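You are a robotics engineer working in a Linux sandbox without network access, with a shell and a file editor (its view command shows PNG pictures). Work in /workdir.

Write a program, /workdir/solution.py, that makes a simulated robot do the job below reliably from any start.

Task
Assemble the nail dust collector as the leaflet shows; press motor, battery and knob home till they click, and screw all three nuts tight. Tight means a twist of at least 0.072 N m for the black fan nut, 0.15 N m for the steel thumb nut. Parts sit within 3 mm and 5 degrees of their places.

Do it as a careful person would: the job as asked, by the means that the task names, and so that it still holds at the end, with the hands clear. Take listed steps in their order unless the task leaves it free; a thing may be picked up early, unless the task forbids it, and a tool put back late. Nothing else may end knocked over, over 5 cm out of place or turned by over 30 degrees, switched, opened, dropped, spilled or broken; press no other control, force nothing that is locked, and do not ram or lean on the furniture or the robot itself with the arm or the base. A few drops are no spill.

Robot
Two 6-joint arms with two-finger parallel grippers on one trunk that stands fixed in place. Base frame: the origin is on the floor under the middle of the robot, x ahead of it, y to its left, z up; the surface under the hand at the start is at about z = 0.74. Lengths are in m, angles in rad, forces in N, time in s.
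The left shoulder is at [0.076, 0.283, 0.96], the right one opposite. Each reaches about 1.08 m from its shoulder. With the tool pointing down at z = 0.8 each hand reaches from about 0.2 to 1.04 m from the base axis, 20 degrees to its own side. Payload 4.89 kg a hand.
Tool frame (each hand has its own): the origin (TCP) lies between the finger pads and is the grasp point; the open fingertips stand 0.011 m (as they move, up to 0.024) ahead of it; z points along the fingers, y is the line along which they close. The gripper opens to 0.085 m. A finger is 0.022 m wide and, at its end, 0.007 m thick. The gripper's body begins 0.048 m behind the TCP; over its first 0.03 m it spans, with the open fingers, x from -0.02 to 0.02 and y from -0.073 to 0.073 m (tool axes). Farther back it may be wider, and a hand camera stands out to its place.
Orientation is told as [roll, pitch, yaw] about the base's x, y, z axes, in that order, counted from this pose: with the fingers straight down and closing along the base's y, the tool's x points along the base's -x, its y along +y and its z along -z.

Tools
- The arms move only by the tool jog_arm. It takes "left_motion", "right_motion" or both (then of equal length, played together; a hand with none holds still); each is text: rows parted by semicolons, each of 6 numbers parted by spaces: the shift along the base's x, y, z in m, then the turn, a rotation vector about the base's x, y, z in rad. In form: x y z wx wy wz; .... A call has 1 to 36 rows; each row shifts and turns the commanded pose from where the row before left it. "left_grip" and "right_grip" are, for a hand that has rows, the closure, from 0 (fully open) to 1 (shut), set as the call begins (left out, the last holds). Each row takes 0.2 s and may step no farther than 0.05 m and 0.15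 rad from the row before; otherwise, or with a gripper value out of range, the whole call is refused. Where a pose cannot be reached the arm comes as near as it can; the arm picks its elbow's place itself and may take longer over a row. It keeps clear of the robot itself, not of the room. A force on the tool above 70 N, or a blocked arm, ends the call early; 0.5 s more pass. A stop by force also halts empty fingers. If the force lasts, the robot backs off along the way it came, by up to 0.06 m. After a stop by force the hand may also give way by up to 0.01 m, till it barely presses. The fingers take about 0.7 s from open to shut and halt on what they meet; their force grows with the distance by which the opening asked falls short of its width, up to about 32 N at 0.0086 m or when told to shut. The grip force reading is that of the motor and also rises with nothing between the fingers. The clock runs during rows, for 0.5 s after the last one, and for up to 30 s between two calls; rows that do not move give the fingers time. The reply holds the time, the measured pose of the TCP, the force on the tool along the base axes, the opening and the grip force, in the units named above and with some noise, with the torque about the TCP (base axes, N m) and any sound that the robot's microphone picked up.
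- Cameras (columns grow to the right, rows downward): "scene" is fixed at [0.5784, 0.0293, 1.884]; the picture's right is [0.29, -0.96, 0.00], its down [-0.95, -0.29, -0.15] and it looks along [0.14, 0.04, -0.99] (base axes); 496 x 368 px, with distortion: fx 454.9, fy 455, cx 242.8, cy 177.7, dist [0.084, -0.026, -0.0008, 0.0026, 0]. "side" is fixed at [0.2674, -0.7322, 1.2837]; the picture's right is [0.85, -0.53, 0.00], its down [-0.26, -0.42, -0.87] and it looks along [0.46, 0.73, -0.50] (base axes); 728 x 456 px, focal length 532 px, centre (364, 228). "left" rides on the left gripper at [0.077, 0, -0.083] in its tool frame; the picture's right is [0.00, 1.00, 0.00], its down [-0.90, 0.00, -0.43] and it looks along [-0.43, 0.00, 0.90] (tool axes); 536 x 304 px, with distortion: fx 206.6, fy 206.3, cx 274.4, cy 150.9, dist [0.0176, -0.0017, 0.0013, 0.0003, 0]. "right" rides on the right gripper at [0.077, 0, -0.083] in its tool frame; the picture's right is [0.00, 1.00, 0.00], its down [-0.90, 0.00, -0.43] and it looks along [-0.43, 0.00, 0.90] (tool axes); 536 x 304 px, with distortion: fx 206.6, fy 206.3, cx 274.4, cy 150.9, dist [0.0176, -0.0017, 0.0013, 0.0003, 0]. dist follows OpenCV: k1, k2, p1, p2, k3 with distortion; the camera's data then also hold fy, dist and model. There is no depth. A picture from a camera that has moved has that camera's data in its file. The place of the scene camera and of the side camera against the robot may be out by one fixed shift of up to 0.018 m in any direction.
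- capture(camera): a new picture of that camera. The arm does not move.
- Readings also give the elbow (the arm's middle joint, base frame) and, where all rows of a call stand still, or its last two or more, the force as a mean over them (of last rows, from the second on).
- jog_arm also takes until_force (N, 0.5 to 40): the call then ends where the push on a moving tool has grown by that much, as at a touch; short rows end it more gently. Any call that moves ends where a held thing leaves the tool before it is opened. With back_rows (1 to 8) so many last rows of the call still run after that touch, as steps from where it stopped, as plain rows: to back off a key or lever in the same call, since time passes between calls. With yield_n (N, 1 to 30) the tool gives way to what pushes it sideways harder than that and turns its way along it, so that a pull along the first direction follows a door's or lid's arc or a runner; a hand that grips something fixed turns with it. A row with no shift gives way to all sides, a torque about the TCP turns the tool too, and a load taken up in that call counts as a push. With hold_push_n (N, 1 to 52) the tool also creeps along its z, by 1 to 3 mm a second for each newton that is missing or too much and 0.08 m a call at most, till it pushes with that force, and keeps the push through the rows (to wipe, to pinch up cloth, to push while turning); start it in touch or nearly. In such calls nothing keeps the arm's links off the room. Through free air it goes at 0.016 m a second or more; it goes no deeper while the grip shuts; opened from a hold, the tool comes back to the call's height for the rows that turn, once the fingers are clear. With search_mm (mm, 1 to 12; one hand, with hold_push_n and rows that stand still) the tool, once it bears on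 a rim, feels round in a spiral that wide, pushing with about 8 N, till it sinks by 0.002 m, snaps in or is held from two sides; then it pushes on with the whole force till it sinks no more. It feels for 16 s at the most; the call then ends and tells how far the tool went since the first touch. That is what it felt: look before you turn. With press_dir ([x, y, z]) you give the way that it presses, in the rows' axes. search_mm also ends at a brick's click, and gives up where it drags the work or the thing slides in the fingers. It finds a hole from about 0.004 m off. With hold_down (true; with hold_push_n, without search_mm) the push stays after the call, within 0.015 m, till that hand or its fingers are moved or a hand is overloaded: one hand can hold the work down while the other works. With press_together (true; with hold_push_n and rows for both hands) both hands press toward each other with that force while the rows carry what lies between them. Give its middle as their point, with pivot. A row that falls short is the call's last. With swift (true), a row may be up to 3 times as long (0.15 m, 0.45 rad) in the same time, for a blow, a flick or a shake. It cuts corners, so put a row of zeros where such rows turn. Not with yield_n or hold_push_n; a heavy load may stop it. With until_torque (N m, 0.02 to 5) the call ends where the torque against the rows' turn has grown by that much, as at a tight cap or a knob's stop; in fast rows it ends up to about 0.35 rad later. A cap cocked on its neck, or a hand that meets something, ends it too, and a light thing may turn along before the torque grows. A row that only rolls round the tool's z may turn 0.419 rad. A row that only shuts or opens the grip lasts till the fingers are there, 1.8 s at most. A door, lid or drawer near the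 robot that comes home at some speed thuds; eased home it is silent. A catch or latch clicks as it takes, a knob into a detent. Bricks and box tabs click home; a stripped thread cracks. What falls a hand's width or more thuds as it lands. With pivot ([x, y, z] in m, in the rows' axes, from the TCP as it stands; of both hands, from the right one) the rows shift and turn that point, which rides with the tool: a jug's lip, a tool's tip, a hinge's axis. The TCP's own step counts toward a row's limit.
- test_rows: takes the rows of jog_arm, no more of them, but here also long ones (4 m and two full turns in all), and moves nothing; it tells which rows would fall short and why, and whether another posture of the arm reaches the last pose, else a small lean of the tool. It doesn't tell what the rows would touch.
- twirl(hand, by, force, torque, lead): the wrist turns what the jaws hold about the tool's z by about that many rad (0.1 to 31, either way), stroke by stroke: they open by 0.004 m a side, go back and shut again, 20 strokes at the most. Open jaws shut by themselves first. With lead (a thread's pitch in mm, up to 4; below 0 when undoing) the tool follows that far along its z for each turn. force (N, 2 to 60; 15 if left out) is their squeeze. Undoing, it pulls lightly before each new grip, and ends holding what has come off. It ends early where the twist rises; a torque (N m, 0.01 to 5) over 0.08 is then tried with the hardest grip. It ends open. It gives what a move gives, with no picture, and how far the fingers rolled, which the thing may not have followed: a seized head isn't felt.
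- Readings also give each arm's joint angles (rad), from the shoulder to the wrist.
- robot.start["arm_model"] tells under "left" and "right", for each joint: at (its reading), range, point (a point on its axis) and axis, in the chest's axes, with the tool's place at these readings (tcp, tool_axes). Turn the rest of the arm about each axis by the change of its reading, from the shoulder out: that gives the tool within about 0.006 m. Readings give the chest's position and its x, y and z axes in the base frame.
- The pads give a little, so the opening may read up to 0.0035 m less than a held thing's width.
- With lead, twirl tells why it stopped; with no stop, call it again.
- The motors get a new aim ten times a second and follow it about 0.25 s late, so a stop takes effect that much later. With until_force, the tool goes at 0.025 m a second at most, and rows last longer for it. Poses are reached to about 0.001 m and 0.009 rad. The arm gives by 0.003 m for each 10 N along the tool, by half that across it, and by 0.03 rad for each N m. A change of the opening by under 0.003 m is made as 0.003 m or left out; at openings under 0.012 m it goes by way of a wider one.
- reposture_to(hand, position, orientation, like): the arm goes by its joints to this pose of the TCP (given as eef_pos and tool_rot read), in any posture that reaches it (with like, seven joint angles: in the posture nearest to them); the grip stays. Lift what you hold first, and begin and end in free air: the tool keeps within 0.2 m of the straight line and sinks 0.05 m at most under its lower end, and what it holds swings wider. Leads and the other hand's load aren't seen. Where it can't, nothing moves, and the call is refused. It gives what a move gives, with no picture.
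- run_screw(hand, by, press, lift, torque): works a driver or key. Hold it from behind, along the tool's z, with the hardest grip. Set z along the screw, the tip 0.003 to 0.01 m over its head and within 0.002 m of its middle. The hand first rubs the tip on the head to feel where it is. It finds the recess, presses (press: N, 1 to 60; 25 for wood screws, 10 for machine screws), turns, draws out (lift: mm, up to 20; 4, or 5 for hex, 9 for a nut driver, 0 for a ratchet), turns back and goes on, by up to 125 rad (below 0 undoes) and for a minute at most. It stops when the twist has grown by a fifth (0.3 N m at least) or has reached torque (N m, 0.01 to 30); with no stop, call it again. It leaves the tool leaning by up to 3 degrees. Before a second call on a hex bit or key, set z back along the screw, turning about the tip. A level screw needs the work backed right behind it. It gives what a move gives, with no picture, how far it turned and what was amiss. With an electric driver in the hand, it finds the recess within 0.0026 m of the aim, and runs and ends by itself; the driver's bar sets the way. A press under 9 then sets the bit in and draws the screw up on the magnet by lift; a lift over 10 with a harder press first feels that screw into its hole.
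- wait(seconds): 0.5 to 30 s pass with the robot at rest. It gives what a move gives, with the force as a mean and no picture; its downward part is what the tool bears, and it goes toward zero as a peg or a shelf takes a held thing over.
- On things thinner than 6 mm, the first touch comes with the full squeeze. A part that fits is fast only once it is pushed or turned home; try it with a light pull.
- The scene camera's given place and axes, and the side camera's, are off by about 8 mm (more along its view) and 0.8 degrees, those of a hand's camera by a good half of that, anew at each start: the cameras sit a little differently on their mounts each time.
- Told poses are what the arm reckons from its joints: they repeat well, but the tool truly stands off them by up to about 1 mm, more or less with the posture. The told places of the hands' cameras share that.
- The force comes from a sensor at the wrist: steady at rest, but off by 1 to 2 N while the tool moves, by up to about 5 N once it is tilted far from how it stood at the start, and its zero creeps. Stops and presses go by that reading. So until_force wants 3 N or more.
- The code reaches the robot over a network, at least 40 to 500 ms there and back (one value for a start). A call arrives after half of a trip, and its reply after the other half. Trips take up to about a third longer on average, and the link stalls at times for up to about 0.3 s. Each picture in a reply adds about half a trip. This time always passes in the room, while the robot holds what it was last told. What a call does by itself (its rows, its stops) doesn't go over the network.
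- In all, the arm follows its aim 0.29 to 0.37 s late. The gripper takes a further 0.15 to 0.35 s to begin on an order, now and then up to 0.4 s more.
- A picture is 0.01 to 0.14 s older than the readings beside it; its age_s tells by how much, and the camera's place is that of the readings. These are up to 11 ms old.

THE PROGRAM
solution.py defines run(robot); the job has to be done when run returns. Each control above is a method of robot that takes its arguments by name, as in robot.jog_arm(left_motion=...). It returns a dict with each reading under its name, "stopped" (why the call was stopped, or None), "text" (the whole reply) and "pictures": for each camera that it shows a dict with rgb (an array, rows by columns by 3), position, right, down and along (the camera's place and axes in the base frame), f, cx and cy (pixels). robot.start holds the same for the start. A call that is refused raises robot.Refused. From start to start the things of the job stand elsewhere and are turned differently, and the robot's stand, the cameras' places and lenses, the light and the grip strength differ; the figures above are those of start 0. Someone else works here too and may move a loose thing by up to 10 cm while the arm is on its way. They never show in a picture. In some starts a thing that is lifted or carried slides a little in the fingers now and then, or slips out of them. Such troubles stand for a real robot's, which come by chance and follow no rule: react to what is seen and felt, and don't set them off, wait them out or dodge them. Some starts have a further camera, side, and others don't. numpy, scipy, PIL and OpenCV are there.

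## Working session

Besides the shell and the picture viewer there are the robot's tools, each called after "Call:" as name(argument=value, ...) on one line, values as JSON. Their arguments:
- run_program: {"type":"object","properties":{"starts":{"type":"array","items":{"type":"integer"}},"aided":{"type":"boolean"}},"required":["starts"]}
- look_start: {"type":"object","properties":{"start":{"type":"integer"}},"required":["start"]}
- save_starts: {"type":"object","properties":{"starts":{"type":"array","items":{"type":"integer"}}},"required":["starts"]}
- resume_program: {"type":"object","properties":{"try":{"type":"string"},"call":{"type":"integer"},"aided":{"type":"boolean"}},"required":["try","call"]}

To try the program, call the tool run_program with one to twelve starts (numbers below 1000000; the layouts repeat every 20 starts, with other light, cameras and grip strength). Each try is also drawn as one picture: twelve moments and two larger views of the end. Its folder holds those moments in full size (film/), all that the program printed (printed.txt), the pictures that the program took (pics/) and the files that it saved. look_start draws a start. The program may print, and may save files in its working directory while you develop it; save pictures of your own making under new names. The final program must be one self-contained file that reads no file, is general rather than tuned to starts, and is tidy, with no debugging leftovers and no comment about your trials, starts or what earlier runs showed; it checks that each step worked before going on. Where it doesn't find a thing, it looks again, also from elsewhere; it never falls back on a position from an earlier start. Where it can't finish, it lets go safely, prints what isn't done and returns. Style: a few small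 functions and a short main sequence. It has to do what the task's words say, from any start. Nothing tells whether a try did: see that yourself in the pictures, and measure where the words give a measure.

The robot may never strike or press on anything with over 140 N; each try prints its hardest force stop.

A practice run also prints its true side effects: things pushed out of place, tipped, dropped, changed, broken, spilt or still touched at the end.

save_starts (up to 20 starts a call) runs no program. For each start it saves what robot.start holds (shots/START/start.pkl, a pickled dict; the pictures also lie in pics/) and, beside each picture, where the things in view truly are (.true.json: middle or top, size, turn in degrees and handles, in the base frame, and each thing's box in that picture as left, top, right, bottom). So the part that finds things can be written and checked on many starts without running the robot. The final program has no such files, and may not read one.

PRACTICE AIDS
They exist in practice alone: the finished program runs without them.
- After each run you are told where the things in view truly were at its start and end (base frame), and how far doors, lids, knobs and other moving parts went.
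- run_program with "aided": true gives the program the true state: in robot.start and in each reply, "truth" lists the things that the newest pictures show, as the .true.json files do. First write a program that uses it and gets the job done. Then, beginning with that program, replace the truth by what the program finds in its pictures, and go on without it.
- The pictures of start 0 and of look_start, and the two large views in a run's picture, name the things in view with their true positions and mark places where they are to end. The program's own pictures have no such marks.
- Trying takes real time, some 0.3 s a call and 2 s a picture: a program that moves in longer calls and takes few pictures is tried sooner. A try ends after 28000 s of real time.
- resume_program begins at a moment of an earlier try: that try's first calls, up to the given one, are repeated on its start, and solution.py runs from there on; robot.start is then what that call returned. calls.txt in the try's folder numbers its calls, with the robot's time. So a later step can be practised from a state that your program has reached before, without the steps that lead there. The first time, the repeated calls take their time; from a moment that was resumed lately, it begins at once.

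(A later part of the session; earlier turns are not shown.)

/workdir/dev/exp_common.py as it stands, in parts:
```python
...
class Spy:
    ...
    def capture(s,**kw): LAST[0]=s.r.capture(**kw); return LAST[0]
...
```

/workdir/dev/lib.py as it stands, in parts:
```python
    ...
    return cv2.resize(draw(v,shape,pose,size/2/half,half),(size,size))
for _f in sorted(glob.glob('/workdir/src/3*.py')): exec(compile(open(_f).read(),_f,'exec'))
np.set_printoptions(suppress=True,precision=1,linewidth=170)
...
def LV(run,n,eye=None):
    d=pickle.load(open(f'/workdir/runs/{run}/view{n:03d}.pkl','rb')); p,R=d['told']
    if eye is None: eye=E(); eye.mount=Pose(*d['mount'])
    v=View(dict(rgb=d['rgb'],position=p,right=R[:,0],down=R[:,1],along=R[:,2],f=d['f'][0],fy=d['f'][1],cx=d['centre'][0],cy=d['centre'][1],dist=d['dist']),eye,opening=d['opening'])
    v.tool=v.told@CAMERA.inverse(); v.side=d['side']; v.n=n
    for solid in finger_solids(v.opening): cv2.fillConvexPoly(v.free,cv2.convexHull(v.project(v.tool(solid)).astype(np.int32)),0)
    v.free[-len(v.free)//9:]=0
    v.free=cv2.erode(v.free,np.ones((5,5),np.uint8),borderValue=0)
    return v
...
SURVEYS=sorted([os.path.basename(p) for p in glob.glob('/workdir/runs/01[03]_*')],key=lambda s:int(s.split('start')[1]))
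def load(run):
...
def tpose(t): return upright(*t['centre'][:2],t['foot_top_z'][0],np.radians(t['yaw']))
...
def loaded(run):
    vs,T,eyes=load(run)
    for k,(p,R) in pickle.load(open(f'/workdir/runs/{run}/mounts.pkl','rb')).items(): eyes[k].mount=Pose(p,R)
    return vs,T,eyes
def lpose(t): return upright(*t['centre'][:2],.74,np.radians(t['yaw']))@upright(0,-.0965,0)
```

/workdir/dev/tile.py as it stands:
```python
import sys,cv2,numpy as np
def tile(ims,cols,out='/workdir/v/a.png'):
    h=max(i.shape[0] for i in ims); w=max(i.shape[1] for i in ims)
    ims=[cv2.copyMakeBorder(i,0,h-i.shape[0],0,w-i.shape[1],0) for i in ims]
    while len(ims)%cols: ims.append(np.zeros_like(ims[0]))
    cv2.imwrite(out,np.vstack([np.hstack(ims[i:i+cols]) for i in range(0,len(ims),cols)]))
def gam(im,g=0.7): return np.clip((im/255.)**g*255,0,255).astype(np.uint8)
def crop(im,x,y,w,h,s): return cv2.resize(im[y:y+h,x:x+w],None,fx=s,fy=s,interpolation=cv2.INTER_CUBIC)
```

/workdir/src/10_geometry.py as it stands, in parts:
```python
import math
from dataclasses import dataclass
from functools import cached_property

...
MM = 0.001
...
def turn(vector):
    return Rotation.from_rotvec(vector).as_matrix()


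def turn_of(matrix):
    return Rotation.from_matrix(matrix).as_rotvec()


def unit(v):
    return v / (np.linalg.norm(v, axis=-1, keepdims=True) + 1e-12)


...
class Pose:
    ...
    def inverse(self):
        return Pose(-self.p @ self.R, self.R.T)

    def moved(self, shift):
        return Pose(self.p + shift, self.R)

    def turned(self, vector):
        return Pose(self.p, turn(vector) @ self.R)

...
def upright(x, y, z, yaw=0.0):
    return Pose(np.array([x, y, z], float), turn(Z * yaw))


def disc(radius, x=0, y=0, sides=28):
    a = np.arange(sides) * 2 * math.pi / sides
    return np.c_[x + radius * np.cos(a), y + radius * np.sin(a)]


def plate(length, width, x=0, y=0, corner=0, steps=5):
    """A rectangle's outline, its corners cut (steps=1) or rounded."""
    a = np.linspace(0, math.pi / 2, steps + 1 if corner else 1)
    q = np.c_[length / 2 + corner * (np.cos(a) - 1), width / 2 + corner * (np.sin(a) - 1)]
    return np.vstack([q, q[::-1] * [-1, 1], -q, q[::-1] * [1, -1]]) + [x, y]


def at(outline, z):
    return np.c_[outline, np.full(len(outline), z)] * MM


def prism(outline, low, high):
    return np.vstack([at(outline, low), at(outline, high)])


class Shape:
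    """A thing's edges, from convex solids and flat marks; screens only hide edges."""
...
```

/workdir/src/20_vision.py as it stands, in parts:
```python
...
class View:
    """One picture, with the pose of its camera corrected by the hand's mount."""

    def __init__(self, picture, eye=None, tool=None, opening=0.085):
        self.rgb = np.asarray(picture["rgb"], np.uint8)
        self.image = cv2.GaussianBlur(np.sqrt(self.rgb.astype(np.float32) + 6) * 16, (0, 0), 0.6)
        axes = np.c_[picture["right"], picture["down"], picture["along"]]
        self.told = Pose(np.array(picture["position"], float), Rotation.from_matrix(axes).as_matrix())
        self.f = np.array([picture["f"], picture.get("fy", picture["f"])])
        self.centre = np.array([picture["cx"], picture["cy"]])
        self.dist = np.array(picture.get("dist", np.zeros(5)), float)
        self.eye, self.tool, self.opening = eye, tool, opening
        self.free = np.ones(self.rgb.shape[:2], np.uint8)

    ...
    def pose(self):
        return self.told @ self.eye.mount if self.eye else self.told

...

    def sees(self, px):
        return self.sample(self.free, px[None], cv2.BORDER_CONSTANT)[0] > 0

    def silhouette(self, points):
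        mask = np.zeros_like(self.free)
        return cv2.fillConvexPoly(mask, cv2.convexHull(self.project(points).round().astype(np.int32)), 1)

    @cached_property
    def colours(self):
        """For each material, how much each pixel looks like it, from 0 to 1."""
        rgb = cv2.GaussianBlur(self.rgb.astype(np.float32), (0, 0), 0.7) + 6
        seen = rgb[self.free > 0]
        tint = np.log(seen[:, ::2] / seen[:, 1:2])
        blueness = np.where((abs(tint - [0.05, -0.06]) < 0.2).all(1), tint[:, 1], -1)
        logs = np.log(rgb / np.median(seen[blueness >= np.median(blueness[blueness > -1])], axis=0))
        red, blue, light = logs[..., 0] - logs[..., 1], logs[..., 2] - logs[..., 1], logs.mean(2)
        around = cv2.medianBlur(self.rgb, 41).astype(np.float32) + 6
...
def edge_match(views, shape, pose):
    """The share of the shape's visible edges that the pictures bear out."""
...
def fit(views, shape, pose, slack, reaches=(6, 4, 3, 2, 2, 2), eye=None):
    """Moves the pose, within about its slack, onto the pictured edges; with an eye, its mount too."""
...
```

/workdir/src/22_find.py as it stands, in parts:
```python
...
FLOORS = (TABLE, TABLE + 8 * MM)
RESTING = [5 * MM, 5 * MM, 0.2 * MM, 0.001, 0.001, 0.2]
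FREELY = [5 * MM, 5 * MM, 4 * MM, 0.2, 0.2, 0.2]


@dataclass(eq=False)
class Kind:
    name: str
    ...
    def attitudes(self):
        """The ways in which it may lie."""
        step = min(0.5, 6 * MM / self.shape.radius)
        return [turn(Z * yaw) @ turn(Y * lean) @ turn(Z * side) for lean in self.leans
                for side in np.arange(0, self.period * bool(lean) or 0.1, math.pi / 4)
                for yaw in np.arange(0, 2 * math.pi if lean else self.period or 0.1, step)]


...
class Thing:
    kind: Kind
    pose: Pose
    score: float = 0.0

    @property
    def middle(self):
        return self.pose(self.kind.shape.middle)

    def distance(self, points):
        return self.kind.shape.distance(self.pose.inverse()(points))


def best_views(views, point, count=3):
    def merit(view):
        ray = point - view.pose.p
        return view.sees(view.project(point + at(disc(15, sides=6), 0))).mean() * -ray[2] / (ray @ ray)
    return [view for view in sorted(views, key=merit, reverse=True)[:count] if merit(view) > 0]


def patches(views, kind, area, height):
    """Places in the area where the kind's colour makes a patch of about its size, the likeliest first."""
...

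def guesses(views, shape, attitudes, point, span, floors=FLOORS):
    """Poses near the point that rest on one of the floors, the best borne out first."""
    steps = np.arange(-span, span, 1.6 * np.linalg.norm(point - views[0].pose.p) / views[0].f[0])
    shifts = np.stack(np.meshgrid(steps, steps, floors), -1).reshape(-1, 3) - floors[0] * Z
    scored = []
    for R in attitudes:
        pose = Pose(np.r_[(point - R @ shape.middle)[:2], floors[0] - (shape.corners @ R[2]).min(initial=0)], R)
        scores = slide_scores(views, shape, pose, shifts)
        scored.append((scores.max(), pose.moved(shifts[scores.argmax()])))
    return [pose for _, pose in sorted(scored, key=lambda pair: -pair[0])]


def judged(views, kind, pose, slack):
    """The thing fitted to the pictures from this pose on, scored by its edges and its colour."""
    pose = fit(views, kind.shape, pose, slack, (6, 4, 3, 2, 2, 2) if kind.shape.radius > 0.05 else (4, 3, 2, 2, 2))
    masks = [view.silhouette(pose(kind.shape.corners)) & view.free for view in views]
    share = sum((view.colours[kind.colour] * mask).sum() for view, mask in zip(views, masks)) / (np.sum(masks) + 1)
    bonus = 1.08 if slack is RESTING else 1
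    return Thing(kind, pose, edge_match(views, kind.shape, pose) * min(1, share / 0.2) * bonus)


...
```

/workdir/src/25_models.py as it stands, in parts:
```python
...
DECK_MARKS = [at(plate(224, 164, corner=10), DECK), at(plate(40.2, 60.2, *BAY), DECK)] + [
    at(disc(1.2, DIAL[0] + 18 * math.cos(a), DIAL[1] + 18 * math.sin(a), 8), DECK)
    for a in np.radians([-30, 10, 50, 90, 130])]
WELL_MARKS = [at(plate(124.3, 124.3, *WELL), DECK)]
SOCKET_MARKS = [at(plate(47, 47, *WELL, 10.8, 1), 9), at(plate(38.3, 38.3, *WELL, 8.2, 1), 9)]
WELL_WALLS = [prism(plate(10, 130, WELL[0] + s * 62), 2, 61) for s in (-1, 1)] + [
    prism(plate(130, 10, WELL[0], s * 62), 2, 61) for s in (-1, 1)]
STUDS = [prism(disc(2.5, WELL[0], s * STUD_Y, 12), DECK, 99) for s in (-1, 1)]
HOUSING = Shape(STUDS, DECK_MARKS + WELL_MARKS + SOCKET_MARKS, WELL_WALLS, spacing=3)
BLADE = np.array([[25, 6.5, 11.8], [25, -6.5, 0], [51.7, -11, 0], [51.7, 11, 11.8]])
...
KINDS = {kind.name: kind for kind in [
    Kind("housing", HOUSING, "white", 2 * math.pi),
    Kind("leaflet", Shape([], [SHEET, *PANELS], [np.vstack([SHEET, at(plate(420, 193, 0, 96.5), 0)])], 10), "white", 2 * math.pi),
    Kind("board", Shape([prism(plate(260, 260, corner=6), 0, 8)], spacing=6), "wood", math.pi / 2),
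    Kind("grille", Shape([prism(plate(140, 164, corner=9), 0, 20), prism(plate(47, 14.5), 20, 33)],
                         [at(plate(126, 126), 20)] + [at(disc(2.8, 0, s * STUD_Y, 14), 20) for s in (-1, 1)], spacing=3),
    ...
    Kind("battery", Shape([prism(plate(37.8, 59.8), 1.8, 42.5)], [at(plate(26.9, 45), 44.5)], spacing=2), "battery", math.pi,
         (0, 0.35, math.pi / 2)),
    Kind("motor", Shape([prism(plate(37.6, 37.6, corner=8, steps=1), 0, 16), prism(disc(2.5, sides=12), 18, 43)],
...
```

```bash
cd /workdir; python3 - <<'E'
p='src/22_find.py'; s=open(p).read()
a=s.index('    @cached_property\n    def attitudes'); b=s.index('@dataclass(eq=False)\nclass Thing')
s=s[:a]+'''    def attitudes(self, lean):
        """The ways in which it may lie at that lean."""
        step = min(0.5, 6 * MM / self.shape.radius)
        return [turn(Z * yaw) @ turn(Y * lean) @ turn(Z * side)
                for side in np.arange(0, self.period * bool(lean) or 0.1, math.pi / 4)
                for yaw in np.arange(0, 2 * math.pi if lean else self.period or 0.1, step)]


'''+s[b:]
s=s.replace('''    score: float = 0.0

    @property
    def middle(self):
        return self.pose(self.kind.shape.middle)
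''','''    score: float = 0.0
    views: tuple = ()

    @property
    def middle(self):
        return self.pose(self.kind.shape.middle)

    @property
    def corners(self):
        return self.pose(self.kind.shape.corners)
''')
s=s.replace("def guesses(views, shape, attitudes, point, span, floors=FLOORS):","def guesses(views, shape, attitudes, point, span, floors):")
i=s.index('def judged(')
s=s[:i]+'''def judged(views, kind, pose, floors=FLOORS):
    """The thing fitted to the pictures from this pose on, scored by its edges and its colour."""
    shape = kind.shape
    pose = fit(views, shape, pose, FREELY, (6, 4, 3, 2, 2, 2) if shape.radius > 0.05 else (4, 3, 2, 2, 2))
    floor = min(floors, key=lambda z: abs(z - pose.p[2]))
    if pose.tilt * shape.radius < 2.8 * MM and abs(floor - pose.p[2]) < 3 * MM:
        pose = fit(views, shape, upright(*pose.p[:2], floor, pose.yaw), RESTING, (3, 2, 2))
    masks = [view.silhouette(pose(shape.corners)) & view.free for view in views]
    share = sum((view.colours[kind.colour] * mask).sum() for view, mask in zip(views, masks)) / (np.sum(masks) + 1)
    return Thing(kind, pose, edge_match(views, shape, pose) * min(1, share / 0.2), views)


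def best_of(things):
    return max(things, key=lambda thing: thing.score, default=None)


def recognise(views, kind, area, others=(), floors=FLOORS):
    """The best match for the kind in the area, apart from the other things, or None."""
    shape, found = kind.shape, []
    places = patches(views, kind, area, np.mean(floors) + shape.middle[2])
    for other in others:
        places = places[other.distance(places) > 4 * MM]
    for point in places[:6]:
        near = best_views(views, point)
        for lean in kind.leans if near else ():
            poses = guesses(near, shape, kind.attitudes(lean), point, 6 * MM + 0.65 * shape.radius, floors)
            found += [judged(near, kind, pose, floors) for pose in poses[:3]]
        if found and best_of(found).score > SURE:
            break
    return best_of(thing for thing in found if thing.score > LIKELY)
'''
s=s.replace("FREELY = [","LIKELY, SURE = 0.3, 0.58\nFREELY = [")
open(p,'w').write(s)
p='src/25_models.py'; s=open(p).read()
s=s.replace("HOUSING = Shape(STUDS, DECK_MARKS + WELL_MARKS + SOCKET_MARKS, WELL_WALLS, spacing=3)","HOUSING = Shape(STUDS, DECK_MARKS + WELL_MARKS + SOCKET_MARKS, [*WELL_WALLS, prism(plate(224, 164), 0, 1)], spacing=3)")
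s=s.replace("(0, 0.35, math.pi / 2)),","(0, 0.35, math.pi / 2)),")
open(p,'w').write(s)
E
cat > src/30_hand.py <<'E'


# ---------------------------------------------------------------- the hands

DOWN = np.diag([-1.0, 1.0, -1.0])
CAMERA = Pose(np.array([0.07686, 0, -0.0831]),
              Rotation.from_matrix([[0, -0.9027, -0.4302], [1, 0, 0], [0, -0.4302, 0.9027]]).as_matrix())
OPEN = 0.0851
REACH = 0.915
SWING = 2.35
STILL = np.zeros(6)


class Trouble(Exception):
    pass


def tip_reach(opening):
    """How far the fingertips stand ahead of the TCP."""
    return np.interp(opening / MM, [0, 25, 38, 48, 59, 72, 85], [24, 23.8, 22.7, 21.3, 19.1, 15.6, 10.9]) * MM


def finger_solids(opening):
    w, tip = opening / MM / 2, tip_reach(opening) / MM
    for s in (-1, 1):
        yield prism(plate(22, 7, 0, s * (w + 3.5)), tip - 38, tip)
        yield np.vstack([at(plate(15, 6, 0, s * (w + 7)), tip - 6),
                         prism(plate(28, 22, 0, s * (w + 13)), tip - 58, tip - 38)])
        yield np.vstack([prism(plate(30, 14, 0, s * (w + 23)), tip - 52, tip - 44), at(plate(40, 52, 0, s * 48), -70)])


@cache
def hand_points(opening):
    """Points all over the fingers, the wrist and the camera, in the tool's frame."""
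    wrist, camera = prism(disc(45, sides=8), -220, -75), prism(plate(44, 44, 80), -125, -72)
    return Shape([*finger_solids(opening), wrist, camera], spacing=6).points


def facing(yaw, pitch=0.0):
    return turn(Z * yaw) @ turn(Y * pitch) @ DOWN


def heading(tool_R):
    return Pose(None, tool_R @ DOWN).yaw


class Hand:
    """One arm with its gripper and camera; its load is a thing in the tool's frame."""

    def __init__(self, robot, side):
        self.robot, self.side = robot, side
        self.sign = 1 if side == "left" else -1
        model = robot.start["arm_model"][side]
        self.shoulder = np.add(robot.start["chest position"], model["point"][0])
        self.wrist = -Z * math.dist(model["tcp"], model["point"][-1])
        self.mount, self.camera_offsets = upright(0, 0, 0), []
        self.load, self.sounds = None, ""
        self.read(robot.start)
        self.aim = self.pose

    def read(self, reply):
        rot = Rotation.from_euler("xyz", reply[self.side + "_tool_rot"]).as_matrix()
        self.pose = Pose(np.array(reply[self.side + "_eef_pos"], float), rot @ DOWN)
        self.opening = reply[self.side + "_grip_width"]
        self.twist = reply[self.side + "_wrist_torque"][2]
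        self.sounds += str(reply.get("heard") or "")

    def jog(self, rows, opening=None, **options):
        """Plays the rows; returns why they were stopped, or None."""
        if opening is not None:
            options[self.side + "_grip"] = float(np.clip(1 - opening / OPEN, 0, 1))
        options[self.side + "_motion"] = "; ".join(" ".join(f"{v:.5f}" for v in row) for row in rows)
        reply = self.robot.jog_arm(**options)
        self.read(reply)
        for row in rows:
            self.aim = self.aim.moved(row[:3]).turned(row[3:])
        trust = 1.0 if reply["stopped"] or "hold_push_n" in options else 0.4 * (not np.any(rows[-1]))
        self.aim = self.aim.moved(trust * (self.pose.p - self.aim.p)).turned(
            trust * turn_of(self.pose.R @ self.aim.R.T))
        if self.load and self.opening < 8 * MM:
            name, self.load = self.load.kind.name, None
            raise Trouble(f"the {name} slipped out")
        return reply["stopped"]

    def poses_along(self, goals, step):
        """A way through the goals; the wrist turns by way of straight ahead, never past its end."""
        poses = [self.aim]
        for goal in goals:
            here = poses[-1]
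            yaw, swing = heading(here.R), heading(goal.R) - heading(here.R)
            lean = turn(-Z * yaw) @ here.R
            tip, shift = turn_of(turn(-Z * (yaw + swing)) @ goal.R @ lean.T), goal.p - here.p
            count = math.ceil(max(np.linalg.norm(shift) / step, math.hypot(swing, *tip) / 0.135) - 1e-6)
            poses += [Pose(here.p + shift * t, turn(Z * (yaw + swing * t)) @ turn(tip * t) @ lean)
                      for t in np.linspace(0, 1, count + 1)[1:]]
        return poses

    def rows_along(self, goals, step):
        poses = self.poses_along(goals, step)
        return [np.r_[b.p - a.p, turn_of(b.R @ a.R.T)] for a, b in zip(poses, poses[1:])]

    def go(self, *goals, step=0.04, opening=None):
        rows = self.rows_along(goals, step) + [STILL]
        for i in range(0, len(rows), 36):
            stopped = self.jog(rows[i:i + 36], opening)
            if stopped:
                raise Trouble(stopped)

    def feel(self, goal, force=5, step=1.5 * MM):
        """Moves gently toward the goal; tells whether it touched something."""
        rows = self.rows_along([goal], step) or [STILL]
        return any(self.jog(rows[i:i + 36], until_force=force) for i in range(0, len(rows), 36))

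    def push(self, force, **search):
        self.jog([STILL] * 10, hold_push_n=force, **search)

    def roll(self, angle, **options):
        """Turns about the tool's own axis, clockwise from above; returns why it was stopped, or None."""
        count = max(1, math.ceil(abs(angle) / 0.4))
        return self.jog([np.r_[0, 0, 0, self.aim.R[:, 2] * angle / count]] * count, **options)

    def set_opening(self, opening):
        self.jog([STILL] * 4, opening)

    def let_go(self, gap=8 * MM):
        load, self.load = self.load, None
        self.set_opening(self.opening + gap)
        return load

    def body(self):
        points = hand_points(round(self.opening, 2))
        return np.vstack([points, self.load.corners]) if self.load else points

    def stretch(self, pose):
        return np.linalg.norm(pose(self.wrist) - self.shoulder)

    def within_reach(self, pose):
        way = self.shoulder - pose(self.wrist)
        return pose.moved(unit(way * [1, 1, 0]) * max(0, self.stretch(pose) - REACH + 0.02))

    def look(self):
        view = View(self.robot.capture(camera=self.side)["pictures"][self.side], self)
        self.camera_offsets.append(view.told.p - self.pose(CAMERA.p))
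        view.told = view.told.moved(-np.median(self.camera_offsets[-9:], axis=0))
        view.tool = view.told @ CAMERA.inverse()
        view.free[-len(view.free) // 9:] = 0
        view.blank(*(view.tool(solid) for solid in finger_solids(self.opening)))
        return view
E
python3 - <<'E'
p='/workdir/src/20_vision.py'; s=open(p).read()
s=s.replace("def __init__(self, picture, eye=None, tool=None, opening=0.085):","def __init__(self, picture, eye):")
s=s.replace("self.eye, self.tool, self.opening = eye, tool, opening","self.eye, self.tool = eye, None")
s=s.replace("return self.told @ self.eye.mount if self.eye else self.told","return self.told @ self.eye.mount")
s=s.replace('''    @cached_property
    def colours''','''    def blank(self, *solids):
        """Leaves what these solids hide out of all further use."""
        for points in solids:
            self.free[self.silhouette(points) > 0] = 0
        self.free = cv2.erode(self.free, np.ones((5, 5), np.uint8), borderValue=0)

    @cached_property
    def colours''')
open(p,'w').write(s)
p='/workdir/src/10_geometry.py'; s=open(p).read()
s=s.replace("from functools import cached_property","from functools import cache, cached_property").replace("from dataclasses import dataclass","from dataclasses import dataclass, replace")
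open(p,'w').write(s)
p='/workdir/dev/lib.py'; s=open(p).read()
s=s.replace(",eye,opening=d['opening'])",",eye); v.opening=d['opening']").replace("sorted(glob.glob('/workdir/src/3*.py'))","sorted(glob.glob('/workdir/src/[3-9]*.py'))")
open(p,'w').write(s)
E
cat > /tmp/c.py <<'E'
from lib import *
import time
cv2.setNumThreads(1)
from collections import defaultdict
res=defaultdict(list); tm=defaultdict(float)
for run in SURVEYS[int(sys.argv[1])::2]:
    vs,T,eyes=loaded(run); H=tpose(T['housing'][0])
    for tag in sorted({v.tag for v in vs}-{'high','cal'}):
        name=tag[:-1]; k=KINDS[name]
        if name in('housing','leaflet','board'): continue
        near=[v for v in vs if v.tag==tag][:3]; c=near[2].pose(Z*.23)
        t=min(T[name],key=lambda t:np.linalg.norm(c-t['centre']))
        taken=[Thing(KINDS['housing'],H),Thing(KINDS['leaflet'],lpose(T['leaflet'][0]))]+[Thing(KINDS[n],tpose(u)) for n,l in T.items() for u in l if u is not t and n not in('housing','leaflet','board')]
        area=np.array(t['centre'][:2])+[[-.15,-.15],[.15,.15]]
        t0=time.time(); th=recognise(near,k,area,taken); tm[name]+=time.time()-t0
        bad=recognise(near,k,area,taken+[Thing(Kind('x',Shape([prism(disc(k.shape.radius*1e3+12),0,60)]),'white'),tpose(t))]) if k.shape.radius<.06 else None
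        if not th: res[name].append(run[-2:]+' MISSING'); continue
        d=(th.middle-t['centre'])*1e3
        res[name].append('%s: %.2f%s d%.1f,%.1f t%.0f/%d'%(run[-2:],th.score,'/%.2f'%bad.score if bad else '',np.hypot(*d[:2]),d[2],np.degrees(th.pose.tilt),t['tilt']))
for k,l in res.items(): print(k,'%.1fs'%(tm[k]/10),' | '.join(l))
E
export OMP_NUM_THREADS=1 OPENBLAS_NUM_THREADS=1; time (./py /tmp/c.py 0 > /tmp/o0 2>&1 & ./py /tmp/c.py 1 > /tmp/o1 2>&1; wait); cat /tmp/o0 /tmp/o1 | sort -s -k1,1
```

```text
battery 2.9s 20: 0.84 d1.2,1.3 t26/26 | 22: 0.84 d0.2,1.2 t0/0 | 24: 0.84 d0.9,1.6 t0/0 | 26: 0.81 d0.6,-0.0 t14/14 | 28: 0.69 d0.2,0.5 t10/10 | 30: 0.81 d0.6,0.8 t0/0 | 32: 0.80 d0.3,1.0 t14/14 | 34: 0.85 d0.4,1.3 t0/0 | 36: 0.82 d0.5,0.9 t0/0 | 38: 0.82 d0.1,1.2 t13/13
battery 2.9s 21: 0.75 d0.5,0.3 t20/20 | 23: 0.76 d0.3,0.4 t9/9 | 25: 0.59 d2.4,-0.4 t87/90 | 27: 0.86 d0.7,0.9 t0/0 | 29: 0.81 d0.8,1.0 t8/9 | 31: 0.58 d1.1,1.2 t0/0 | 33: 0.82 d0.5,1.0 t0/0 | 35: 0.77/0.35 d1.1,0.2 t7/7 | 37: 0.78 d0.1,1.7 t0/0 | 39: 0.79/0.58 d0.5,0.6 t0/0
fan_nut 0.3s 20: 0.71/0.39 d0.3,0.0 t0/0 | 22: 0.65 d1.0,0.1 t0/0 | 24: 0.69 d0.4,0.0 t0/0 | 26: 0.69 d0.6,0.1 t0/0 | 28: 0.47 d1.0,-3.4 t15/0 | 30: 0.69 d0.6,0.1 t0/0 | 32: 0.68 d0.3,0.1 t0/0 | 34: 0.73 d0.4,0.0 t0/0 | 36: 0.62/0.34 d0.8,0.1 t0/0 | 38: 0.71/0.31 d0.8,0.0 t0/0
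fan_nut 0.2s 21: 0.71 d0.5,0.1 t0/0 | 23: 0.68 d0.1,0.1 t0/0 | 25: 0.71/0.31 d0.4,0.1 t0/0 | 27: 0.70/0.30 d0.8,0.1 t0/0 | 29: 0.58/0.41 d0.8,-0.8 t30/35 | 31: 0.69 d0.4,0.1 t0/0 | 33: 0.68/0.45 d0.8,0.1 t0/0 | 35: 0.61/0.37 d1.0,-0.1 t86/90 | 37: 0.65 d0.4,0.1 t0/0 | 39: 0.69 d1.1,0.0 t0/0
filter 14.2s 20: 0.76 d0.5,-0.1 t5/5 | 22: 0.72 d1.2,-0.6 t0/0 | 24: 0.70 d0.6,-0.1 t5/5 | 26: 0.82 d0.4,-0.1 t0/0 | 28: 0.55 d0.6,-0.7 t0/0 | 30: 0.77 d0.5,-0.0 t0/0 | 32: 0.75 d0.3,-0.1 t0/0 | 34: 0.76 d0.3,-0.6 t6/6 | 36: 0.62 d0.9,-0.4 t7/6 | 38: 0.79 d0.5,-0.4 t0/0
filter 14.7s 21: 0.69 d0.9,-0.2 t5/5 | 23: 0.71 d0.3,-0.8 t0/0 | 25: 0.78 d0.5,-0.5 t0/0 | 27: 0.71 d0.3,-0.2 t5/6 | 29: 0.70 d0.1,-0.8 t6/6 | 31: 0.72 d0.5,-0.4 t0/0 | 33: 0.77 d0.3,-0.3 t0/0 | 35: 0.76 d0.9,-0.9 t0/0 | 37: 0.67 d0.7,-0.0 t0/0 | 39: 0.69 d1.5,-0.4 t6/6
grille 3.1s 20: 0.59 d0.3,-0.2 t0/0 | 22: 0.63 d0.8,0.1 t0/0 | 24: 0.61 d0.6,0.3 t0/0 | 26: 0.61 d0.3,-0.3 t0/0 | 28: 0.48 d0.6,-0.4 t0/0 | 30: 0.62 d0.3,-0.4 t0/0 | 32: 0.63 d0.4,0.2 t0/0 | 34: 0.63 d0.5,-0.0 t0/0 | 36: 0.58 d0.1,-0.0 t0/0 | 38: 0.59 d0.3,-0.2 t0/0
grille 3.2s 21: 0.64 d0.4,-0.1 t0/0 | 23: 0.63 d0.7,-0.1 t0/0 | 25: 0.63 d0.9,-0.4 t0/0 | 27: 0.61 d0.4,-0.5 t0/0 | 29: 0.59 d0.7,-0.0 t0/0 | 31: 0.47 d0.6,-0.3 t0/0 | 33: 0.61 d0.3,-0.1 t0/0 | 35: 0.56 d0.8,-0.5 t0/0 | 37: 0.67 d0.3,0.9 t0/0 | 39: 0.59 d0.5,-0.8 t0/0
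impeller 0.4s 20: 0.65 d0.3,-0.7 t0/0 | 22: 0.63 d1.0,-0.7 t0/0 | 24: 0.64 d0.6,-0.7 t0/0 | 26: 0.66 d0.6,-0.4 t0/0 | 28: 0.51 d0.8,-0.8 t0/0 | 30: 0.66 d0.6,-0.5 t0/0 | 32: 0.66 d0.4,-0.6 t0/0 | 34: 0.67 d0.2,-0.7 t0/0 | 36: 0.62 d1.1,-0.6 t0/0 | 38: 0.66 d0.7,-0.6 t0/0
impeller 0.4s 21: 0.64 d0.4,-0.7 t0/0 | 23: 0.63 d0.2,-1.1 t0/0 | 25: 0.63 d0.4,-0.9 t0/0 | 27: 0.66 d0.9,-0.6 t0/0 | 29: 0.63 d0.2,-0.7 t0/0 | 31: 0.63 d1.1,-0.7 t0/0 | 33: 0.65 d0.4,-0.4 t0/0 | 35: 0.68 d1.1,-1.1 t0/0 | 37: 0.61 d0.6,-0.5 t0/0 | 39: 0.66 d1.6,-0.6 t0/0
knob 0.3s 20: 0.66 d0.3,-0.6 t0/0 | 22: 0.57 d1.4,-0.5 t0/0 | 24: 0.55 d0.6,-0.6 t0/0 | 26: 0.65 d0.6,-0.4 t0/0 | 28: 0.44 d1.4,-0.6 t0/0 | 30: 0.58 d0.7,-0.4 t0/0 | 32: 0.54 d0.4,-0.6 t0/0 | 34: 0.61 d0.2,-0.6 t0/0 | 36: 0.53 d0.9,-0.5 t0/0 | 38: 0.57 d0.5,-0.5 t0/0
knob 0.3s 21: 0.60 d0.4,-0.5 t0/0 | 23: 0.64 d0.1,-0.5 t32/36 | 25: 0.57 d0.2,-0.6 t0/0 | 27: 0.58 d1.2,-0.4 t0/0 | 29: 0.57 d0.4,-0.6 t0/0 | 31: 0.60 d0.5,-0.6 t0/0 | 33: 0.62 d0.4,-0.5 t0/0 | 35: 0.68 d1.2,-0.6 t0/0 | 37: 0.61 d0.7,-0.5 t0/0 | 39: 0.53 d1.1,-0.5 t0/0
motor 0.9s 20: 0.58 d0.2,-0.3 t0/0 | 22: 0.62 d1.1,-0.4 t0/0 | 24: 0.65 d0.6,-0.4 t0/0 | 26: 0.63 d0.6,-0.4 t0/0 | 28: 0.42 d1.2,-0.5 t0/0 | 30: 0.60 d0.5,-0.3 t0/0 | 32: 0.66 d0.2,-0.5 t0/0 | 34: 0.67 d0.6,-0.3 t0/0 | 36: 0.58 d0.8,-0.5 t0/0 | 38: 0.64 d0.5,-0.4 t0/0
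motor 1.0s 21: 0.58 d0.3,-0.5 t0/0 | 23: 0.61 d0.3,-0.6 t0/0 | 25: 0.60 d0.3,-0.4 t0/0 | 27: 0.60 d0.7,-0.1 t16/16 | 29: 0.59 d0.2,-0.5 t0/0 | 31: 0.62 d0.4,-0.4 t0/0 | 33: 0.63 d0.5,-0.3 t0/0 | 35: 0.67 d1.0,-0.6 t0/0 | 37: 0.55 d0.4,-0.3 t0/0 | 39: 0.64 d1.2,-0.4 t0/0
pad 3.5s 20: 0.49 d0.5,0.2 t0/0 | 22: 0.50 d0.4,0.4 t0/0 | 24: 0.54 d1.0,0.6 t0/0 | 26: 0.58 d0.3,-0.4 t9/9 | 28: 0.45 d0.5,0.2 t0/0 | 30: 0.55 d1.0,-0.9 t11/10 | 32: 0.63 d0.7,-0.4 t13/13 | 34: 0.54/0.30 d0.4,0.4 t0/0 | 36: 0.52 d0.3,0.1 t0/0 | 38: 0.60/0.43 d0.4,0.5 t0/0
pad 3.5s 21: 0.60 d0.4,0.3 t0/0 | 23: 0.64 d0.6,0.1 t0/0 | 25: 0.62 d0.4,-0.3 t9/10 | 27: 0.52 d1.2,-1.3 t8/8 | 29: 0.61 d0.2,0.6 t10/10 | 31: 0.42 d0.6,0.2 t0/0 | 33: 0.57 d0.4,-0.5 t12/12 | 35: 0.54 d0.8,-0.7 t11/9 | 37: 0.57 d0.1,0.7 t0/0 | 39: 0.54 d0.5,-0.9 t12/10
thumb_nut 0.9s 20: 0.60 d0.4,0.6 t0/0 | 20: 0.51 d1.7,0.1 t18/0 | 22: 0.54 d0.7,-0.3 t0/0 | 22: 0.58 d1.0,-0.3 t0/0 | 24: 0.58 d0.7,0.8 t0/0 | 24: 0.50 d0.9,-0.2 t0/0 | 26: 0.59 d0.4,-0.4 t0/0 | 26: 0.59 d0.2,-0.4 t0/0 | 28: 0.46 d0.6,-0.4 t0/0 | 28: 0.43 d0.2,0.6 t0/0 | 30: 0.53 d0.8,-0.4 t0/0 | 30: 0.63 d0.8,0.6 t0/0 | 32: 0.60 d1.0,-0.3 t0/0 | 32: 0.73/0.31 d0.7,-0.1 t32/32 | 34: 0.52 d0.1,-0.3 t0/0 | 34: 0.58 d0.4,-0.4 t0/0 | 36: 0.64 d0.3,0.6 t0/0 | 36: 0.51 d0.2,-0.3 t0/0 | 38: 0.58 d0.5,-0.4 t0/0 | 38: 0.54 d0.3,-0.4 t0/0
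thumb_nut 0.9s 21: 0.56 d0.3,0.6 t0/0 | 21: 0.52 d0.3,-0.4 t0/0 | 23: 0.67 d0.6,0.6 t0/0 | 23: 0.58 d0.6,-0.3 t0/0 | 25: 0.58 d0.8,-0.4 t0/0 | 25: 0.74 d0.9,-0.1 t26/26 | 27: 0.59 d0.8,0.6 t0/0 | 27: 0.73/0.35 d1.2,0.0 t27/26 | 29: 0.58 d0.7,0.6 t0/0 | 29: 0.69 d0.3,0.8 t26/27 | 31: 0.47 d1.5,-1.2 t14/0 | 31: 0.40 d0.6,-1.0 t43/42 | 33: 0.51 d0.7,-0.4 t0/0 | 33: 0.54/0.34 d0.5,0.6 t0/0 | 35: 0.51 d0.5,-0.3 t34/33 | 35: 0.58 d1.2,0.6 t0/0 | 37: 0.62 d0.7,0.8 t0/0 | 37: 0.57 d0.2,-0.3 t0/0 | 39: 0.53 d0.7,-0.5 t34/33 | 39: 0.58 d0.4,-0.4 t0/0
real	5m19.863s
user	10m14.438s
sys	0m2.886s
```

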